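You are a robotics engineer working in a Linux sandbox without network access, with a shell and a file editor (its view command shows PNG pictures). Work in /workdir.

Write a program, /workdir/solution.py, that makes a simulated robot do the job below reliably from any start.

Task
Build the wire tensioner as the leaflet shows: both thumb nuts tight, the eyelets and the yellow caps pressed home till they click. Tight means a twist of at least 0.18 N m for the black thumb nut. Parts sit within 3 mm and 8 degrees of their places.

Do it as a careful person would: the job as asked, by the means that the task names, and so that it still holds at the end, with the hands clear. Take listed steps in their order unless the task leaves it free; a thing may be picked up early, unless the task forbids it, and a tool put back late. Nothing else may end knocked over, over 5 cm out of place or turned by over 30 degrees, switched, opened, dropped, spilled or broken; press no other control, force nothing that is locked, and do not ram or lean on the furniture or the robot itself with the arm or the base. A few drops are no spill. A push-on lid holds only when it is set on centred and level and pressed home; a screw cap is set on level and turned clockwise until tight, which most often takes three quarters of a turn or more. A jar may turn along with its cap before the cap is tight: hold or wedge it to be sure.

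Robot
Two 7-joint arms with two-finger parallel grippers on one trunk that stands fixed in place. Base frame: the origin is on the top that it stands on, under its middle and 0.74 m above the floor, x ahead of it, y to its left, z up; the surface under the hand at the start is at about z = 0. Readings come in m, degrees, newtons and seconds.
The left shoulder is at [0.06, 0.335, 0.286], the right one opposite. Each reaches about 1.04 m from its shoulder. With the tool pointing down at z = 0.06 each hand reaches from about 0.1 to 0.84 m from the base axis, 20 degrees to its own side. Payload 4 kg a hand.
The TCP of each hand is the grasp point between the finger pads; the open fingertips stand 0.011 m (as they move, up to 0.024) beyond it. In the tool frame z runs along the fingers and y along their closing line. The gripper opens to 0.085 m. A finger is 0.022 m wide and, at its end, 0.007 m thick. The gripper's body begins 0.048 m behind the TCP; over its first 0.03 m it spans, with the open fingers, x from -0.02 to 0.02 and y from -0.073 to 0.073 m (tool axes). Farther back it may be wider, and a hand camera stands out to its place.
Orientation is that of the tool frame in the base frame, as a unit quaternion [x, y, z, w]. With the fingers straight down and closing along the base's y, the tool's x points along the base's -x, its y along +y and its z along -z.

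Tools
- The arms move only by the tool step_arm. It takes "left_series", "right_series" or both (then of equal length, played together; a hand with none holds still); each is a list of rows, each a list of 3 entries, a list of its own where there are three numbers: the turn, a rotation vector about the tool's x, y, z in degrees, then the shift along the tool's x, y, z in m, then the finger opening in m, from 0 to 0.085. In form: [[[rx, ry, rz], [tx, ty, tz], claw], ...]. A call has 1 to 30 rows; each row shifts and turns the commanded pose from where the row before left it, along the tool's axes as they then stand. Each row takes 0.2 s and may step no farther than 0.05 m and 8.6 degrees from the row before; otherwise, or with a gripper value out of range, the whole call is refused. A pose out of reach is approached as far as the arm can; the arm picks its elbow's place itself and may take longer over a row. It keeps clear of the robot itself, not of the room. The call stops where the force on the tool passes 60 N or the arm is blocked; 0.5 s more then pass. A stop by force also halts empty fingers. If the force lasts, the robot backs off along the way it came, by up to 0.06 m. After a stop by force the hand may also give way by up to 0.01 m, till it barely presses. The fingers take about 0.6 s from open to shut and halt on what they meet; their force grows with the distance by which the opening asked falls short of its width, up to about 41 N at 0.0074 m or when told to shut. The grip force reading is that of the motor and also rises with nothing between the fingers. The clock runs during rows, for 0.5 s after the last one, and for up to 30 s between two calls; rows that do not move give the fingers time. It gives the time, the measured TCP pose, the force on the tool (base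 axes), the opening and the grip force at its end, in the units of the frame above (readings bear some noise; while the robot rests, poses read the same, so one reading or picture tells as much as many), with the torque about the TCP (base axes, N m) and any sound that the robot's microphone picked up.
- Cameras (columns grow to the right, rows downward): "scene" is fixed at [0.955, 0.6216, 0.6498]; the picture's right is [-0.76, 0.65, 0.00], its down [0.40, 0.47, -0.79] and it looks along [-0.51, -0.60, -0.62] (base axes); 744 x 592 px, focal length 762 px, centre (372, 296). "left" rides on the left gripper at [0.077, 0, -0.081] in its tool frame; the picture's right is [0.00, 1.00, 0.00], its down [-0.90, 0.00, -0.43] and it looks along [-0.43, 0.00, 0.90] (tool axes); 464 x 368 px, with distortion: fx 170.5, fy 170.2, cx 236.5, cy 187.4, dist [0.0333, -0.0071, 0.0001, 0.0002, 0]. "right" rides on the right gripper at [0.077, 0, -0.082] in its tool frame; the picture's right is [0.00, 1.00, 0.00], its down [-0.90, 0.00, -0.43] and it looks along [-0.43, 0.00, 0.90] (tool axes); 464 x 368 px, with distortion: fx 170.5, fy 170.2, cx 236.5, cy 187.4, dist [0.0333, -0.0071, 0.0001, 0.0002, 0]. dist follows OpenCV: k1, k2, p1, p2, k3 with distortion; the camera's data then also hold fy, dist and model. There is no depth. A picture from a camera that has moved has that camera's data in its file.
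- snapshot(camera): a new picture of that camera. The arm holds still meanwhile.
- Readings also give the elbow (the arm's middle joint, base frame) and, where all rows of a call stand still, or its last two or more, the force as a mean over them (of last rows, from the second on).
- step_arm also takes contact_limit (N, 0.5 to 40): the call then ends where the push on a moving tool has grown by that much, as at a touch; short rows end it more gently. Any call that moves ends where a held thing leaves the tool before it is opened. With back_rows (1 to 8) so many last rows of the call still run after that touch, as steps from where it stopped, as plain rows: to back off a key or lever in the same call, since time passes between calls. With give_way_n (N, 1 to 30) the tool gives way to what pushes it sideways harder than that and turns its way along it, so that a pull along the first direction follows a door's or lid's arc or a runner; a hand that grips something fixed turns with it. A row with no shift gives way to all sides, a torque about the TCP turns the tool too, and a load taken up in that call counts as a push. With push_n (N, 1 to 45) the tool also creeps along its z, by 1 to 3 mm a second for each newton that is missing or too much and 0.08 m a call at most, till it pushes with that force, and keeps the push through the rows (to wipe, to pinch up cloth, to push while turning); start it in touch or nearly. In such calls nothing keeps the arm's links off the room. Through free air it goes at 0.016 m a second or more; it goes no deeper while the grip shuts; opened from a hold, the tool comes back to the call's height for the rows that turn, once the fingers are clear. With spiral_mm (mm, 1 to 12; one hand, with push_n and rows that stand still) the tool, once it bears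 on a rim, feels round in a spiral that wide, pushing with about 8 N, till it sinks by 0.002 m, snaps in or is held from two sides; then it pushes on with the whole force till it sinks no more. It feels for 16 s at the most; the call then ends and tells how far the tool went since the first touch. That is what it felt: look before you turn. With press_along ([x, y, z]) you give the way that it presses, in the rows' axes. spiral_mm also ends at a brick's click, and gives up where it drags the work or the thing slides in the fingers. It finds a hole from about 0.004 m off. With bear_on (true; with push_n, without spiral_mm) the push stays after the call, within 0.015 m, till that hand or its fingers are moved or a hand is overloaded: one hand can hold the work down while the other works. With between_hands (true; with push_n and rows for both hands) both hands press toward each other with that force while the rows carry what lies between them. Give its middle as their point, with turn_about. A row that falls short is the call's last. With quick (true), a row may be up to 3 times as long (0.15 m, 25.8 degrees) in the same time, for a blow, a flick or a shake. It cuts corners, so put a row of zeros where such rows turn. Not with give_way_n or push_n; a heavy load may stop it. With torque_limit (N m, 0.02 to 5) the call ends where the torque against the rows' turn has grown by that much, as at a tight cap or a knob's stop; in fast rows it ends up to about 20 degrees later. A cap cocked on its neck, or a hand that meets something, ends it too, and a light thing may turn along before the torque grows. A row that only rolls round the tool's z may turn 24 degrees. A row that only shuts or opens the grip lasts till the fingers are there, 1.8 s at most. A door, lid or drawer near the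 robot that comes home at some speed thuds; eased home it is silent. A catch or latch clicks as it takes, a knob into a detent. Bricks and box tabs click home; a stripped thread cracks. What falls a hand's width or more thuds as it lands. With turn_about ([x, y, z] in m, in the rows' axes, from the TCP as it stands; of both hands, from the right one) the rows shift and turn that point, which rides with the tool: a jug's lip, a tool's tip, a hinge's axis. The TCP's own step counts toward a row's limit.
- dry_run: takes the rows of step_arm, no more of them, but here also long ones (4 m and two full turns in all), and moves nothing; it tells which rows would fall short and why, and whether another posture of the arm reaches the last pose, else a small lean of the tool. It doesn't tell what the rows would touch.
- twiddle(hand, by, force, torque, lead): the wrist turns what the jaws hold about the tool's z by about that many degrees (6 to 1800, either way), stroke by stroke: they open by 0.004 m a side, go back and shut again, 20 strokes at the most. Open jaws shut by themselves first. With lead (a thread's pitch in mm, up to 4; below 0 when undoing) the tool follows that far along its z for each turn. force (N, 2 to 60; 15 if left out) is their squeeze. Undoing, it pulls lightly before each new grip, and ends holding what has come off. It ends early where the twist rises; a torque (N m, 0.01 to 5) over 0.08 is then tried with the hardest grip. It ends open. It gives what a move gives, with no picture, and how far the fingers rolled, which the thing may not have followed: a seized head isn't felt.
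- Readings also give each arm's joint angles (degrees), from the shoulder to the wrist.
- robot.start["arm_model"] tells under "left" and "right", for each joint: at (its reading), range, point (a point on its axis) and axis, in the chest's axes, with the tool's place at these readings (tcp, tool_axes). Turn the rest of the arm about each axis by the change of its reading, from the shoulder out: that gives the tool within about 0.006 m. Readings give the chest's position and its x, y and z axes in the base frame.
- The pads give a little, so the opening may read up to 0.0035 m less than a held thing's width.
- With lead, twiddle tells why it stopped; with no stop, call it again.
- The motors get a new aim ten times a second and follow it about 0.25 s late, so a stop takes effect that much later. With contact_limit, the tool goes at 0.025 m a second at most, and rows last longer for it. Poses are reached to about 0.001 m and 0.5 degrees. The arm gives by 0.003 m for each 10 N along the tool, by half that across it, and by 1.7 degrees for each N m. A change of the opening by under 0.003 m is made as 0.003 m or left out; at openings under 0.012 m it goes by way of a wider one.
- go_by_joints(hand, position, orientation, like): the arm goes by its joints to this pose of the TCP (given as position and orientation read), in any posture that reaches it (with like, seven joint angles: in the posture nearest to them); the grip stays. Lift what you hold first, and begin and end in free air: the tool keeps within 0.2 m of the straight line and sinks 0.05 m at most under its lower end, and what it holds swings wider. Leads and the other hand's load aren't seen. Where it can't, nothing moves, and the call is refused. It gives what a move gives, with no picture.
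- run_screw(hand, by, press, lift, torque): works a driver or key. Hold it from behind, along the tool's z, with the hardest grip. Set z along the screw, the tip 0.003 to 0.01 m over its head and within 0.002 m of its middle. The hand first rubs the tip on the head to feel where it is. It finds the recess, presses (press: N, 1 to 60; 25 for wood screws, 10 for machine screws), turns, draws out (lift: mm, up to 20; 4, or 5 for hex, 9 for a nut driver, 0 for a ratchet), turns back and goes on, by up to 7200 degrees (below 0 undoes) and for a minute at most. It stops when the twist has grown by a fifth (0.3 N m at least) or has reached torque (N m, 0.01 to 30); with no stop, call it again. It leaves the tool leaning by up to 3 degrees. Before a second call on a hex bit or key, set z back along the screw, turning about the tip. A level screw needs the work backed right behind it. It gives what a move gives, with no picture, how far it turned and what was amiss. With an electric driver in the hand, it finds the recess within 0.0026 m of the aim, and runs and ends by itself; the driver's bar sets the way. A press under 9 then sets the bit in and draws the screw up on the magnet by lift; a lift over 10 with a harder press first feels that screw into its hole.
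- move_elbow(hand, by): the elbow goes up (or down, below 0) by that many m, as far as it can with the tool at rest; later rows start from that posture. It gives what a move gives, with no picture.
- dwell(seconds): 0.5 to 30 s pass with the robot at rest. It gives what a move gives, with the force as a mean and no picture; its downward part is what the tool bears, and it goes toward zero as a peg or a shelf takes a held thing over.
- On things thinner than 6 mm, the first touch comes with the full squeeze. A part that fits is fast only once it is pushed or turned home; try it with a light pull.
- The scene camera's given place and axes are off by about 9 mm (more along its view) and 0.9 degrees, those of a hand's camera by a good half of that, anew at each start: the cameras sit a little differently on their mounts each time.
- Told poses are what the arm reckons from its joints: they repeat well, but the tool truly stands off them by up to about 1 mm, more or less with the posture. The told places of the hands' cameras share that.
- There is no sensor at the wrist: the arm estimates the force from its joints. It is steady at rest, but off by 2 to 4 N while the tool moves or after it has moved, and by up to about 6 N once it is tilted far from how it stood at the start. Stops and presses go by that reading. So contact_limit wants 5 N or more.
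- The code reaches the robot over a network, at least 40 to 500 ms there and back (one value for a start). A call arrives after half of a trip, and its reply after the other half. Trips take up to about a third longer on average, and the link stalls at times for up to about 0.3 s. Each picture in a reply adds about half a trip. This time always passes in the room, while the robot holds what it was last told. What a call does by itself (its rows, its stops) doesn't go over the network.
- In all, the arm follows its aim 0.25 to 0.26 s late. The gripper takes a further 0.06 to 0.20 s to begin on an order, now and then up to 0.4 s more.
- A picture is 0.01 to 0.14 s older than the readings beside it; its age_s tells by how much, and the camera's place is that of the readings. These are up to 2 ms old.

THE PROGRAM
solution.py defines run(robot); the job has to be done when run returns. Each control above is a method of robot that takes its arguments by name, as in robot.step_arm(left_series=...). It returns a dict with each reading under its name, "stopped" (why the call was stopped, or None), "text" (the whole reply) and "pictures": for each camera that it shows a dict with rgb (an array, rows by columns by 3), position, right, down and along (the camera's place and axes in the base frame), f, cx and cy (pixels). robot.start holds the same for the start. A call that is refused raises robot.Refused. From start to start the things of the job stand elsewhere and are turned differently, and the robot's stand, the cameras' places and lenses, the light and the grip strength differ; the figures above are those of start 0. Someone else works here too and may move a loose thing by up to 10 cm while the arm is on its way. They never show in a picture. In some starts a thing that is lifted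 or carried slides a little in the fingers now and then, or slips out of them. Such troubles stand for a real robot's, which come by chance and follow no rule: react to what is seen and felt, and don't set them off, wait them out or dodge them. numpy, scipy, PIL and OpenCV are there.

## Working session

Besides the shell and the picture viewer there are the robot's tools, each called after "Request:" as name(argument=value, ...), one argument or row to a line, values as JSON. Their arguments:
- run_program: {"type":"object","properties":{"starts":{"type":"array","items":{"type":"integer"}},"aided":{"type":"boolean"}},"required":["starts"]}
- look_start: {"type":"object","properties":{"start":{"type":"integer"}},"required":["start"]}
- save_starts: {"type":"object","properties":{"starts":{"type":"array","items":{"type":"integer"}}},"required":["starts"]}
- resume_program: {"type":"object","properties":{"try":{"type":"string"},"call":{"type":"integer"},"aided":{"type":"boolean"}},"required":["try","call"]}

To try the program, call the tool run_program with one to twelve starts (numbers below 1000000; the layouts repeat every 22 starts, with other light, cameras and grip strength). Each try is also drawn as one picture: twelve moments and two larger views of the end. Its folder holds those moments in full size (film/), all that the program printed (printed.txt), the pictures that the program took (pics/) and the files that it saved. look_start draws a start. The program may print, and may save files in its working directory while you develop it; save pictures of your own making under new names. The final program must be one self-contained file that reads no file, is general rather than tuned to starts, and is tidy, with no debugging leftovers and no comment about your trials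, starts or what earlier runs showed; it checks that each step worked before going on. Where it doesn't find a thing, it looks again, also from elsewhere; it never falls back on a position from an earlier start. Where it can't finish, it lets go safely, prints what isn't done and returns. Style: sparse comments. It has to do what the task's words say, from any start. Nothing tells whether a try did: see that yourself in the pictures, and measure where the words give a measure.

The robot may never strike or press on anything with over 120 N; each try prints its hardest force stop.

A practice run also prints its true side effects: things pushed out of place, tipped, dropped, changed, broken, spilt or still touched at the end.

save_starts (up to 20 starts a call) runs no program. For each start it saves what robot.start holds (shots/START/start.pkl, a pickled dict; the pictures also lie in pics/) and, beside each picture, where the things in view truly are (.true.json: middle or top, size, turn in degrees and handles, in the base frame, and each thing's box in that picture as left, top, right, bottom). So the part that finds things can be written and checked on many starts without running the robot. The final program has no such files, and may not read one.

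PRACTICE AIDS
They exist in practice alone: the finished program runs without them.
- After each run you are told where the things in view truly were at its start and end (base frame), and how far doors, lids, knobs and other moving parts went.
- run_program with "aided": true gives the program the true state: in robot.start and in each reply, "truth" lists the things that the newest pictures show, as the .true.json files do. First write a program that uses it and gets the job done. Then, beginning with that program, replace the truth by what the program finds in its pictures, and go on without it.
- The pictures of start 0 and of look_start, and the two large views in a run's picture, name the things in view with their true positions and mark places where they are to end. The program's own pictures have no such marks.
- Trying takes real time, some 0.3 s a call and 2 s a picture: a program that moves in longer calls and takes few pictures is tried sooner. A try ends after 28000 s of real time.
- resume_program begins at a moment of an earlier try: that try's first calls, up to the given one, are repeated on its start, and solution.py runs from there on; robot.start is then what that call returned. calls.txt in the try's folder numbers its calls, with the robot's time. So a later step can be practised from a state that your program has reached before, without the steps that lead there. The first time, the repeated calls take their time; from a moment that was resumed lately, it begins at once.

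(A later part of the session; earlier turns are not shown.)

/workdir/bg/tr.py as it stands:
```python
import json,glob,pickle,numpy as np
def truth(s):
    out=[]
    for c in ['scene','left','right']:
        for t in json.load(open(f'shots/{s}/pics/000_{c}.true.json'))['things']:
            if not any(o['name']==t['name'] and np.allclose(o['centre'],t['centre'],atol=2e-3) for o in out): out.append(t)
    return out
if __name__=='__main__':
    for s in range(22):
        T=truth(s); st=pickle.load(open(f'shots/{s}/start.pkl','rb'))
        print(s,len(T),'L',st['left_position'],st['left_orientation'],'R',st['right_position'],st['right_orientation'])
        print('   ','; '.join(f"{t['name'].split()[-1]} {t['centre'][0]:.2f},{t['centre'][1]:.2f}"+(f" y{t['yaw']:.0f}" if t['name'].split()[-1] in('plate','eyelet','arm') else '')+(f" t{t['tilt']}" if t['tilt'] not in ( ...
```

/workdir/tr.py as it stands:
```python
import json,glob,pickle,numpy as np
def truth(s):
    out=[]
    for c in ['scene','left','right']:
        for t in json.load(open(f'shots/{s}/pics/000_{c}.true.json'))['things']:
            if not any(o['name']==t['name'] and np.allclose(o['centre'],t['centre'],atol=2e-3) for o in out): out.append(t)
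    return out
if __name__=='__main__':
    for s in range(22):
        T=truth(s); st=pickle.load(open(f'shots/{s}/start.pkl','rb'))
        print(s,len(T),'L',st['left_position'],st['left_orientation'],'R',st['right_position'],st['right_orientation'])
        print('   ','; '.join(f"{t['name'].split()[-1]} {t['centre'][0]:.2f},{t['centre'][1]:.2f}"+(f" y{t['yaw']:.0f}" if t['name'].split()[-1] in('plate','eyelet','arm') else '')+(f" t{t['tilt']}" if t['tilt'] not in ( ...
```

View /workdir/m.png

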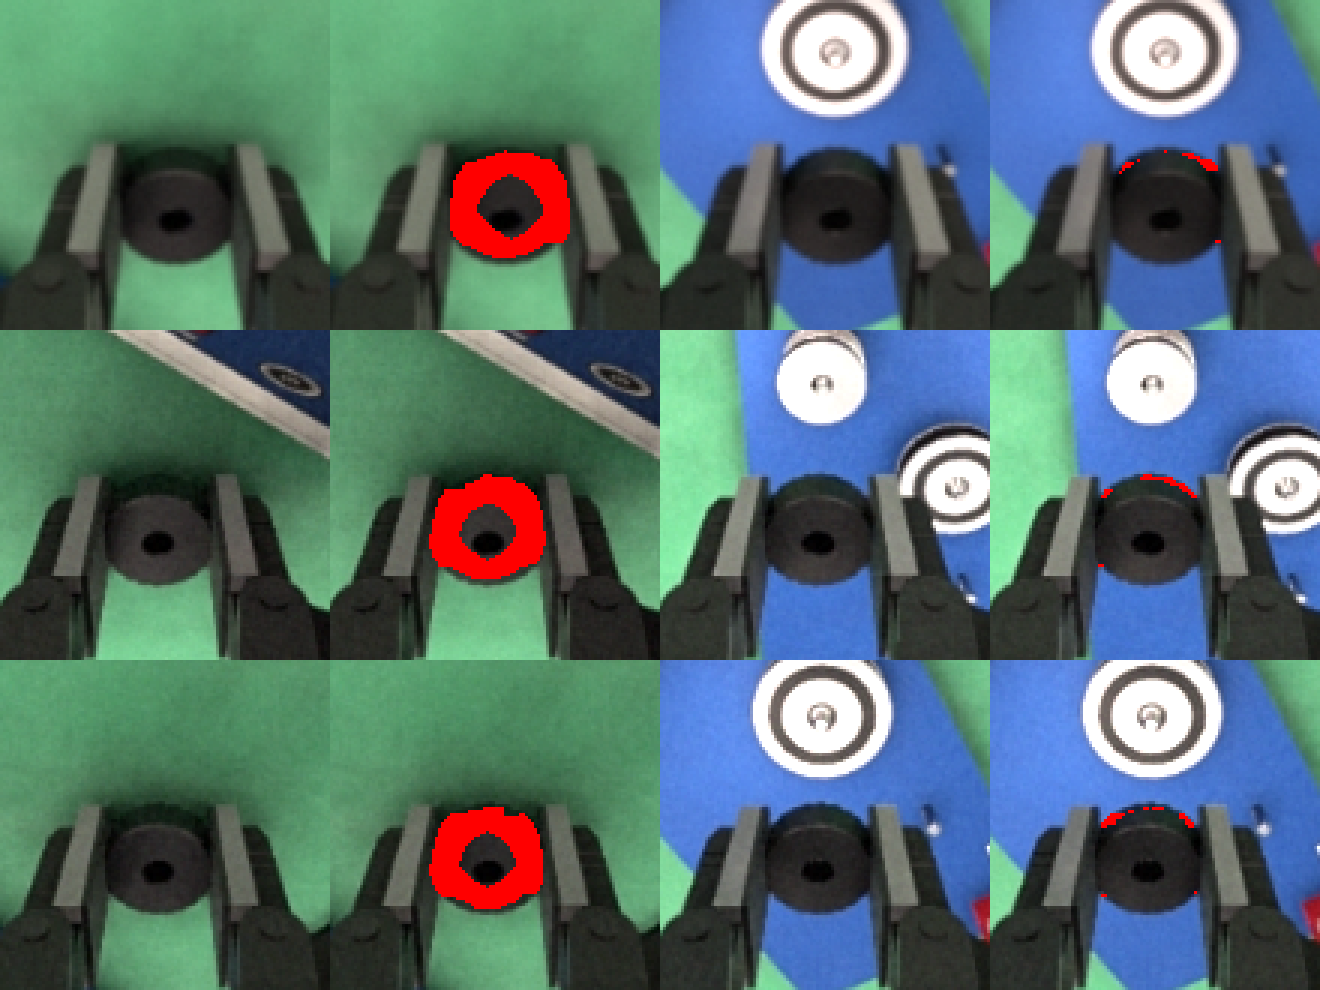

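```bash
cd /workdir; cp -r src src_ctx10; cat ed.py shim.py; cat x4.py | head -40; cat fk.sh; wc -l fake.py
```

```text
G,V,A,B,J=[f'/workdir/src/{n}.py' for n in ('a_geometry','b_vision','c_arm','d_bench','e_job')]
def sub(path, old, new, count=1):
    s=open(path).read()
    assert s.count(old)==count, (s.count(old), path, old)
    open(path,'w').write(s.replace(old,new))
def cut(path, first, nxt, new):
    s=open(path).read(); a=s.index(first); b=s.index(nxt,a+1)
    open(path,'w').write(s[:a]+new+s[b:])

import sys, pickle
class Shim(Arm):
    def __init__(s, robot, side):
        s.robot, s.side, s.load, s.clicked, s.mount = robot, side, None, False, np.zeros(6)
        s.read(robot.start); s.claw = 0. if s.opening < .03 else s.opening; s.origin = s.pose.copy(); s.k = 0
    def call(s, control, **k):
        r = s.last = super().call(control, **k); return r
    def say(s, w=''):
        r = s.last
        extra = [x[:200] for x in r['text'].split('\n') if x and not x.startswith(('left_', 'right_', 'time', 'chest', 'left joints', 'right joints')) and 'changed by as much' not in x]
        print(w, 'aim', ((s.aim - s.origin)[:3, 3] * 1e3).round(1), 'at', ((s.pose - s.origin)[:3, 3] * 1e3).round(1), 'rot', turn(s.origin, s.pose).round(1), 'F', r[s.side + '_ft_force'], 'T', r[s.side + '_wrist_torque'], 'op', s.opening, 't', round(r['time']), extra or '')
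    def at(s, x, y, z): return frame(x * MM, y * MM, z * MM) @ s.origin
    def snap(s, *names):
        r = s.robot.snapshot(camera=s.side); s.k += 1
        cv2.imwrite(f'e{s.k}.png', np.asarray(r['pictures'][s.side]['rgb'])[..., ::-1])
        print('   truth', [(t['name'].split()[-1], t['centre'], t['yaw'], t.get('tilt')) for t in r.get('truth') or () if any(n in t['name'] for n in names) and norm(np.subtract(t['centre'], s.pose[:3, 3])) < .2])

import pickle
def run(robot):
    b = Builder(robot); pilot = b.pilot; data = []
    b.bench.leaflet = find_leaflet([b.scene()] + [arm.first_view for arm in b.arms])
    pilot.choose_parking()
    rng = np.random.default_rng(int(abs(b.arms[0].chain.zero).sum() * 1e4))
    def play(arm, poses, **o):
        size = 30 if rng.random() < .4 else 3
        for i in range(0, len(poses), size):
            q = arm.joints; p0 = arm.pose
            _play(arm, poses[i:i + size], **o)
            data.append(dict(side=arm.side, q0=q, p0=p0, poses=poses[i:i + size], q1=arm.joints, p1=arm.pose, stopped=arm.stopped, size=size))
            if arm.stopped: break
    _play = Arm.play; Arm.play = play
    for arm in b.arms:
        arm.unwind(); arm.lift_elbow()
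    for arm in b.arms:
        for k in range(24):
            n = 60
            poses = tool_frame(rng.uniform(.2, .8, n), rng.uniform(-.25, .25, n), rng.uniform(.1, .25, n), rng.uniform(0, 360, n), rng.choice([0, 0, 15, -30, 50, 50], n))
            e = pilot.effort(arm, poses[None], .04)
            ok = np.flatnonzero(e < 3.5)
            if len(ok):
                with suppress(Retry): pilot.travel(arm, poses[ok[0]])
    pickle.dump((robot.start['arm_model'], robot.start['chest position'], robot.start['chest axes'], data), open('data.pkl', 'wb'))
#!/bin/bash
# usage: fk.sh starts...
cd /workdir; a=(); b=(); i=0; for n in "$@"; do if ((i++%2)); then b+=($n); else a+=($n); fi; done
python fake.py "${a[@]}" > f0.txt 2>&1 & python fake.py "${b[@]}" > f1.txt 2>&1; wait
cat f0.txt f1.txt | grep -v "^==\|is built" | cut -c1-150 | sed "s,the \(.*\) slipped out of the fingers,SLIP \1,; s,needs another grip,regrip," | uniq -c | awk '{$1=($1>1?"x"$1:"")}1' | awk '{printf "%s;", $0; if ($1=="RESULT") print ""}'
210 fake.py
```

```bash
cd /workdir; cat fake.py
```

```text
"""A rough local stand-in for the robot, to shake out the logic."""
import pickle,sys,time,json,importlib
import numpy as np, cv2
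from numpy.linalg import inv,norm
from scipy.spatial.transform import Rotation
import vt
from vt import frame,carry,raised,nudge,block,cylinder,MM,KINDS,STEPS,Chain,View,distance_to,gap,turn
from tr import truth
COL={'eyelet':(215,35,35),'disc':(165,168,170),'pad':(245,245,240),'wheel':(190,190,190),'nut':(48,48,50),'lever':(240,130,40),'pulley':(245,160,190),'cap':(245,210,40)}
import os
DROP=float(os.environ.get('DROP',0))
class Obj:
    drops=0
    def __init__(s,kind,pose): s.kind,s.pose,s.step,s.home,s.turned=kind,pose,None,False,0
    def parts(s):
        K=KINDS[s.kind]; out=[(p,COL[s.kind]) for p in K.prisms]
        if s.kind=='eyelet': out+=[(cylinder(-10,0,7,0,13),(240,240,240))]; out[1]=(out[1][0],(170,170,170))
        if s.kind=='lever': out+=[(cylinder(-41.5,0,3.5,-.05,10.05),(60,35,15)),(cylinder(-11.5,0,3.2,-.05,8.05),(60,35,15))]; out[3]=(out[3][0],(150,150,150))
        if K.is_round: out+=[(cylinder(0,0,3.3,-.05,K.height*1e3+(.05 if s.kind!='cap' else -5)),(60,60,60) if s.kind!='nut' else (15,15,15))]
        return out
def cast(o,d,p):
    x,y,a,b,r,z0,z1=p; o=o-(x,y,0)
    with np.errstate(all='ignore'):
        t0,t1=(z0-o[2])/d[...,2],(z1-o[2])/d[...,2]; lo,hi=np.minimum(t0,t1),np.maximum(t0,t1); top=lo.copy()
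        if r:
            A=d[...,0]**2+d[...,1]**2; B=o[0]*d[...,0]+o[1]*d[...,1]; D=np.sqrt(B*B-A*(o[0]**2+o[1]**2-r*r))
            lo=np.maximum(lo,(-B-D)/A); hi=np.minimum(hi,(-B+D)/A)
        else:
            for k,h in((0,a),(1,b)):
                t0,t1=(-h-o[k])/d[...,k],(h-o[k])/d[...,k]; lo=np.maximum(lo,np.minimum(t0,t1)); hi=np.minimum(hi,np.maximum(t0,t1))
        return np.where((lo<hi)&(lo>0),lo,np.inf),lo==top
class Fake:
    class Refused(Exception): pass
    def __init__(s,n,trouble=0,seed=0):
        s.rng=np.random.default_rng(n+1000*seed); s.trouble=trouble; s.start=st=pickle.load(open(f'shots/{n}/start.pkl','rb')); s.t=0; s.calls=0; s.pics=0; s.bad=[]; s.text=[]
        T=truth(n); s.objs=[]; s.off={p:s.rng.normal(0,.0007,2) for p in STEPS}
        s.leaflet=vt.find_leaflet([View(p) for p in st['pictures'].values()])
        for t in T:
            k=t['name'].split()[-1].replace('arm','lever'); P=frame(*t['centre'][:2],.0055*(k=='eyelet' and t['centre'][2]>.01),t['yaw'])
            if k=='plate': s.plate=P
            elif k!='leaflet': s.objs.append(Obj(k,P))
        for k in KINDS:
            while sum(o.kind==k for o in s.objs)<sum(p.kind==k for p in STEPS): s.objs.append(Obj(k,s.freeplace(s.plate[:3,3],.3)))
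        s.ch={h:Chain(st['arm_model'][h],frame(*st['chest position'])) for h in('left','right')}
        s.q={h:np.radians(st[h+'_joint angles']) for h in s.ch}; s.cmd={h:s.tool(h) for h in s.ch}; s.open={h:.085 for h in s.ch}; s.held={h:None for h in s.ch}; s.f={h:0. for h in s.ch}
        s.cam={h:inv(s.tool(h))@View(st['pictures'][h]).told for h in s.ch}; s.err={h:np.r_[s.rng.normal(0,.002,3),s.rng.normal(0,.004,3)] for h in s.ch}; s.rays={}
    def freeplace(s,c,r,skip=None):
        b=vt.Bench(); b.leaflet=s.leaflet
        while True:
            p=c*(1,1,0)+np.r_[s.rng.uniform(-r,r,2),0]
            if distance_to([(o.pose,KINDS[o.kind].prisms,0) for o in s.objs if o is not skip]+[(s.plate,vt.PLATE,0)]+b.fixtures(),p)>.055 and p[0]>.05: return frame(*p,s.rng.uniform(0,360))
            r*=1.01
    def clear(s,o,P):
        c=carry(P,vt.corners(KINDS[o.kind].prisms)); on=distance_to([(s.plate,vt.PLATE[:1],0)],c*(1,1,0)+(0,0,.006))<0
        return (c[:,2]-.012*on).min()
    def settle(s,o):
        K=KINDS[o.kind]; up=o.pose[2,:3]; mid=frame(z=K.height/2)
        ups=[np.array([0,0,1.]),np.array([0,0,-1.])]+([up*(1,1,0)/(norm(up[:2])+1e-9)] if K.is_round else [np.array([0,1.,0]),np.array([0,-1.,0])])
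        u=max(ups,key=lambda u:u@up-.2*(u[2]==0)-2*(o.kind=='lever' and u[2]<0)); R=frame(); R[:3,:3]=Rotation.align_vectors([up],[u])[0].as_matrix()
        P=o.pose@mid@R@frame(roll=180*(K.reversible and u[2]<0))@inv(mid); u=abs(u) if K.reversible else u; o.pose=raised(P,-s.clear(o,P)); u[2]<1 and print('   * lies',round(np.degrees(np.arccos(o.pose[2,2].clip(-1,1)))))
    def tumble(s,o):
        P=s.freeplace(o.pose[:3,3],.05,o)
        if s.rng.random()<.3 and o.kind not in('lever','wheel'): P=s.plate@frame(*[(-.1,.02),(-.03,-.04),(.1,-.04),(-.05,.05)][s.rng.integers(4)]); print('   * on the plate')
        P[:3,:3]=Rotation.random(None,s.rng).as_matrix(); o.pose=P; s.settle(o); os.environ.get('LOG') and print('   * at',(carry(o.pose,np.array([[0,0,.006]]))[0]*1e3).round())
    def tool(s,h): return s.ch[h].forward(s.q[h][None])[0][0]
    def reply(s,stopped=None,**k):
        s.calls+=1; r=dict(stopped=stopped,text='\n'.join(s.text),time=s.t,pictures={}); s.text=[]
        for h in s.ch:
            T=s.tool(h); r.update({h+'_position':T[:3,3].round(4).tolist(),h+'_orientation':Rotation.from_matrix(T[:3,:3]).as_quat().round(3).tolist(),h+'_joint angles':np.degrees(s.q[h]).round(1).tolist(),h+'_ft_force':[0,0,s.f[h]],h+'_opening':s.open[h],h+'_grasp_force':0})
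        r.update(k); return r
    def scenery(s):
        L=s.leaflet; face=L@frame(pitch=-55)
        out=[(s.plate,p,(25,60,150) if i==0 else (150,150,150)) for i,p in enumerate(vt.PLATE)]+[(s.plate,p+(0,0,0,0,0,-1e-4,5e-5),(235,235,235)) for p in vt.LABELS]
        out+=[(face,block(161.5,0,323,420,-2,0),(235,235,230))]+[(face,block(x,y,30,60,-1,.1),(90,130,210)) for x in(45,135,225) for y in(-155,-52,52,155)]
        b=vt.Bench(); b.leaflet=L
        out+=[(P,p,(170,170,170)) for P,ps,_ in vt.ROBOT+b.fixtures()[-1:] for p in ps]
        out+=[(o.pose,p,c) for o in s.objs for p,c in o.parts()]
        for h in s.ch:
            T=s.tool(h); w=s.open[h]*500; e=vt.tip_length(s.open[h])*1e3
            out+=[(T,block(0,y*(w+3.5),22,7,e-38,e),(40,40,40)) for y in(-1,1)]+[(T,block(0,y*(w+12),24,14,-80,e-8),(40,40,40)) for y in(-1,1)]+[(T,block(0,0,40,130,-130,-48),(40,40,40)),(T,cylinder(0,0,46,-330,-130),(220,220,220))]
            out+=[(P,ps[0]*(1,1,1,1,.8,1,1),(220,220,220)) for P,ps,_ in s.ch[h].solids(s.q[h])[1:]]
        return out
    def snapshot(s,camera):
        s.pics+=1; s.t+=.4; p=dict(s.start['pictures'][camera]); v=View(p); H,W=v.image.shape[:2]; S=2 if camera!='scene' else 1
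        if camera!='scene':
            told=s.tool(camera)@s.cam[camera]; p.update(position=told[:3,3],right=told[:3,0],down=told[:3,1],along=told[:3,2]); v.pose=told@nudge(s.err[camera])
        if camera not in s.rays:
            u,w=np.meshgrid((np.arange(W*S)+.5)/S-.5,(np.arange(H*S)+.5)/S-.5); K=np.array([[v.focal[0],0,v.centre[0]],[0,v.focal[1],v.centre[1]],[0,0,1]])
            f=cv2.undistortPoints(np.stack([u,w],-1).reshape(-1,1,2),K,v.lens).reshape(H*S,W*S,2); s.rays[camera]=np.dstack([f,np.ones((H*S,W*S))]).astype(np.float32)
        R=s.rays[camera]; dz=R@v.pose[2,:3].astype(np.float32)
        depth=np.where(dz<-1e-3,-v.pose[2,3]/np.minimum(dz,-1e-3),1e3).astype(np.float32); im=np.empty((H*S,W*S,3),np.float32); im[:]=(60,145,100)
        for P,pr,c in s.scenery():
            x,y,a,b,r,z0,z1=pr; n=2 if max(a,b,z1-z0)<.04 else 7
            pts=carry(P,np.c_[tuple(vt.grid(np.linspace(x-a-r,x+a+r,n),np.linspace(y-b-r,y+b+r,n),np.linspace(z0,z1,n)))]); px=v.project(pts); ok=px[:,0]>-9e3
            if not ok.any(): continue
            lo,hi=((px.min(0)-4)*S).astype(int).clip(0),((px.max(0)+4)*S).astype(int).clip(0)
            if not ok.all():
                if not v.shows(px,-60).any(): continue
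                lo,hi=(0,0),(W*S,H*S)
            sl=np.s_[lo[1]:hi[1],lo[0]:hi[0]]; M=(inv(P)@v.pose).astype(np.float32)
            if not depth[sl].size: continue
            t,top=cast(M[:3,3].astype(float),R[sl]@M[:3,:3].T,pr); hit=t<depth[sl]; depth[sl][hit]=t[hit]; im[sl][hit]=np.where(top[hit,None],1,.8)*c
        im=cv2.GaussianBlur(cv2.resize(im,(W,H),interpolation=cv2.INTER_AREA),(0,0),.5)+s.rng.normal(0,2,(H,W,3)); p['rgb']=im.clip(0,255).astype(np.uint8); s.last=p['rgb']
        return s.reply(pictures={camera:p})
    def seat(s,st): return s.plate@(vt.LEVER_SEAT@st.seat if st.on_lever else st.seat)
    def support(s,o,P):
        """lowest allowed shift down for the held part, and the step it is on"""
        if KINDS[o.kind].is_round and KINDS[o.kind].reversible and P[2,2]<0: P=P@frame(z=KINDS[o.kind].height,roll=180)
        if o.step: return (P[2,3]-s.seat(o.step)[2,3]-(0 if o.home else o.step.rest)),o.step,0
        for st in STEPS:
            S=s.seat(st)
            if o.kind=='eyelet' and S[:3,2]@P[:3,2]<0: S=S@KINDS['eyelet'].turns[1]
            if st.kind==o.kind and not any(b.step is st for b in s.objs) and norm(S[:2,3]-P[:2,3])<.01 and abs(S[2,2]-(abs(P[2,2]) if KINDS[o.kind].reversible else P[2,2]))<.03+.07*(o.kind=='eyelet'):
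                e=norm(S[:2,3]-P[:2,3]+s.off[st]); h=P[2,3]-S[2,3]
                return (h-(st.entry-.00125 if o.kind=='pad' else st.rest),st,e) if e<.0012 or o.pose[2,3]-S[2,3]<st.entry-.0011 else (h-st.entry,None,e)
        return s.clear(o,P),None,0
    def track(s,h,q,a,b):
        for T in vt.line(a,b,.02):
            for _ in range(3):
                C,pts,ax=s.ch[h].forward(q[None]); e=np.r_[T[:3,3]-C[0,:3,3],Rotation.from_matrix(T[:3,:3]@C[0,:3,:3].T).as_rotvec()]; J=np.c_[np.cross(ax[0],C[0,:3,3]-pts[0]),ax[0]]
                q=np.clip(q+(J@np.linalg.solve(J.T@J+1e-5*np.eye(6),e)).clip(-.3,.3),*s.ch[h].limits)
        return q
    def row(s,T,r): return T@nudge(np.r_[r[1],np.radians(r[0])])
    def dry_run(s,**k):
        (h,rows),=[(n[:-7],v) for n,v in k.items()]; assert len(rows)<=30; q,T=s.q[h],s.cmd[h]
        for r in rows:
            N=s.row(T,r); q=s.track(h,q,T,N); T=N
            if gap(s.ch[h].forward(q[None])[0][0],T)>.003: return dict(text='would fall short')
        return dict(text='every row is in reach')
    def check(s,h):
        b=vt.Bench(); b.leaflet=s.leaflet; o='left' if h=='right' else 'right'; c,r=s.ch[h].spheres(s.q[h][None],vt.hand_spheres(s.open[h])); T=s.tool(h)
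        groups={'fix':b.fixtures(),'arm':s.ch[o].solids(s.q[o]),'plate':[(s.plate,vt.PLATE,0)],'thing':[(x.pose,KINDS[x.kind].prisms,0) for x in s.objs if not(s.held[h] and s.held[h][0] is x) and gap(x.pose,T)<.2 and not (x.step and s.open[h]<.002)]}
        for n,g in groups.items():
            d=(distance_to([(P,p,0) for P,p,_ in g],c)-r).min()
            if d<-.002: s.bad.append((round(s.t),h,n,round(float(d)*1e3)))
    def claw(s,h,w):
        T=s.tool(h)
        if s.held[h]:
            o=s.held[h][0]
            if w>s.open[h]:
                s.held[h]=None; s.open[h]=w; d,st,e=s.support(o,o.pose)
                if st and d<.003: o.step=st; o.pose=raised(s.seat(st),0 if o.home or not st.rest else st.rest)
                else:
                    if d>.003 or e: s.bad.append((round(s.t),'dropped',o.kind,round(d*1e3)))
                    s.settle(o)
            return
        if w<s.open[h]-.002:
            e=vt.tip_length(.02); x,z,y=np.meshgrid(np.linspace(-.011,.011,9),np.linspace(e-.03,e,21),np.linspace(-s.open[h]/2,s.open[h]/2,171),indexing='ij'); pts=np.stack([x,y,z],-1)
            for o in s.objs:
                if gap(o.pose,T)<.09 and (not o.step or o.kind=='nut' and gap(o.pose,T)<.04):
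                    ins=distance_to([(inv(T)@o.pose,KINDS[o.kind].prisms,0)],pts)<0
                    if ins.any():
                        a,b=y[ins].min(),y[ins].max(); G=inv(T)@o.pose; G[1,3]-=(a+b)/2; s.held[h]=[o,G]; s.open[h]=.025 if o.kind=='pad' else b-a; o.pose=T@G; return
        s.open[h]=w
    def step_arm(s,contact_limit=None,push_n=None,spiral_mm=None,press_along=None,**k):
        (h,rows),=[(n[:-7],v) for n,v in k.items()]; stopped=None
        if not 1<=len(rows)<=30 or any(norm(r[0])>8.6 or norm(r[1])>.05 or not 0<=r[2]<=.085 for r in rows): raise Exception('bad rows '+str(rows))
        if s.trouble and len(rows)>6 and not s.held[h] and not contact_limit and s.rng.random()<.03*s.trouble:
            o=s.rng.choice([o for o in s.objs if not o.step]+[None])
            if o: o.pose=s.freeplace(o.pose[:3,3],.08,o); print('   * moved',o.kind)
        if spiral_mm:
            s.t+=10; d,st,e=s.support(s.held[h][0],s.held[h][0].pose); print('   * spiral',round(e*1e3,1))
            if e<.004: N=s.cmd[h].copy(); N[:3,3]+=s.miss*(1,1,0)-(0,0,.002); rows=[[[0,0,0],(inv(s.cmd[h])@N)[:3,3],rows[0][2]]]
        for r in rows:
            s.t+=.2; s.claw(h,r[2]); N=s.cmd[h]=s.row(s.cmd[h],r); s.f[h]=0.; o=s.held[h] and s.held[h][0]; d=1
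            if o: d,st,e=s.support(o,N@s.held[h][1])
            elif s.open[h]<.002:
                for x in s.objs:
                    tip=carry(N,np.array([[0,0,.0237]]))[0]; top=x.pose[2,3]+(.02 if x.kind=='eyelet' else .014)
                    if x.step and x.kind in('cap','eyelet') and norm(tip[:2]-x.pose[:2,3])<.012: o,st,d=x,x.step,tip[2]-top
            if d<0:
                s.f[h]=-d/.0003
                if st and o.kind in('cap','eyelet') and not o.home and s.f[h]>25 and not contact_limit and (not s.held[h] or s.rng.random()>.2*s.trouble):
                    o.home,o.step=True,st; s.text.append('heard: snap'); d+=st.rest; o.pose=s.seat(st); s.f[h]=-d/.0003
                N=raised(N,-d)
                if contact_limit or s.f[h]>60: stopped='touch'; s.cmd[h]=N; s.f[h]=0.
            s.q[h]=s.track(h,s.q[h],s.tool(h),N); T=s.tool(h)
            if gap(T,N)>.003: s.text.append('out of reach'); s.cmd[h]=T; s.bad.append((round(s.t),h,'short')); break
            if s.held[h]:
                o=s.held[h][0]; o.pose=T@s.held[h][1]
                if s.trouble and len(rows)>6 and not contact_limit:
                    x=s.rng.random()
                    if x<.004*s.trouble: s.held[h][1]=frame(.002,0,.001)@s.held[h][1]; print('   * slid',o.kind)
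                    elif x<.008*s.trouble+DROP*(o.drops<1) and not o.step and T[2,3]>.09: o.drops+=1; s.tumble(o); s.held[h]=None; s.open[h]=0.; stopped='the held thing left the tool'
            s.check(h)
            if stopped: break
        s.t+=.7; return s.reply(stopped)
    def move_elbow(s,hand,by):
        s.t+=2; ch=s.ch[hand]; T=s.tool(hand); q=s.q[hand]
        while abs(q[2])>.4:
            n=ch.settle((q-np.eye(7)[2]*.05*np.sign(q[2]))[None],T)[0]
            if not (abs(n)<ch.limits[1]).all() or abs(n[2])>abs(q[2])-1e-3: break
            q=n
        s.q[hand]=q; return s.reply()
    def go_by_joints(s,hand,position,orientation,like):
        s.t+=8; s.q[hand]=np.radians(like); s.cmd[hand]=s.tool(hand); print('   * go_by_joints'); return s.reply()
    def twiddle(s,hand,by,lead,torque=1):
        s.held[hand]=None
        T=s.tool(hand); o=min((o for o in s.objs if o.kind=='nut'),key=lambda o:gap(o.pose,T)); n=min(by,2160-o.turned); o.turned+=n; s.t+=12+n/15
        if norm(o.pose[:2,3]-T[:2,3])>.002: s.bad.append('twiddle off')
        o.pose=raised(o.pose,-n/360e3); o.home=o.turned>=2160; s.cmd[hand]=raised(T,-n/360e3); s.q[hand]=s.track(hand,s.q[hand],T,s.cmd[hand]); s.open[hand]=.0385
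        return s.reply('the twist at the wrist rose to the torque asked for' if n<by else None,**{'fingers rolled':n})
if __name__=='__main__':
    import os
    trouble=float(os.environ.get('TROUBLE',0))
    if os.environ.get('LOG'): exec(open('devlog.py').read().replace("open('log.txt','w',buffering=1)","sys.stdout"),vt.__dict__)
    for n in map(int,sys.argv[1:]):
        t0=time.time(); F=Fake(n,trouble); print('== start',n,flush=True)
        vt.run(F)
        print('   RESULT',n,'ok' if all(o.step and (o.home or not o.step.rest) for o in F.objs) else 'FAILED','t',round(F.t),'calls',F.calls,'pics',F.pics,'cpu',round(time.time()-t0),[min((b for b in F.bad if b[1:3]==k),key=lambda b:b[-1]) for k in {b[1:3] for b in F.bad}],flush=True)
```

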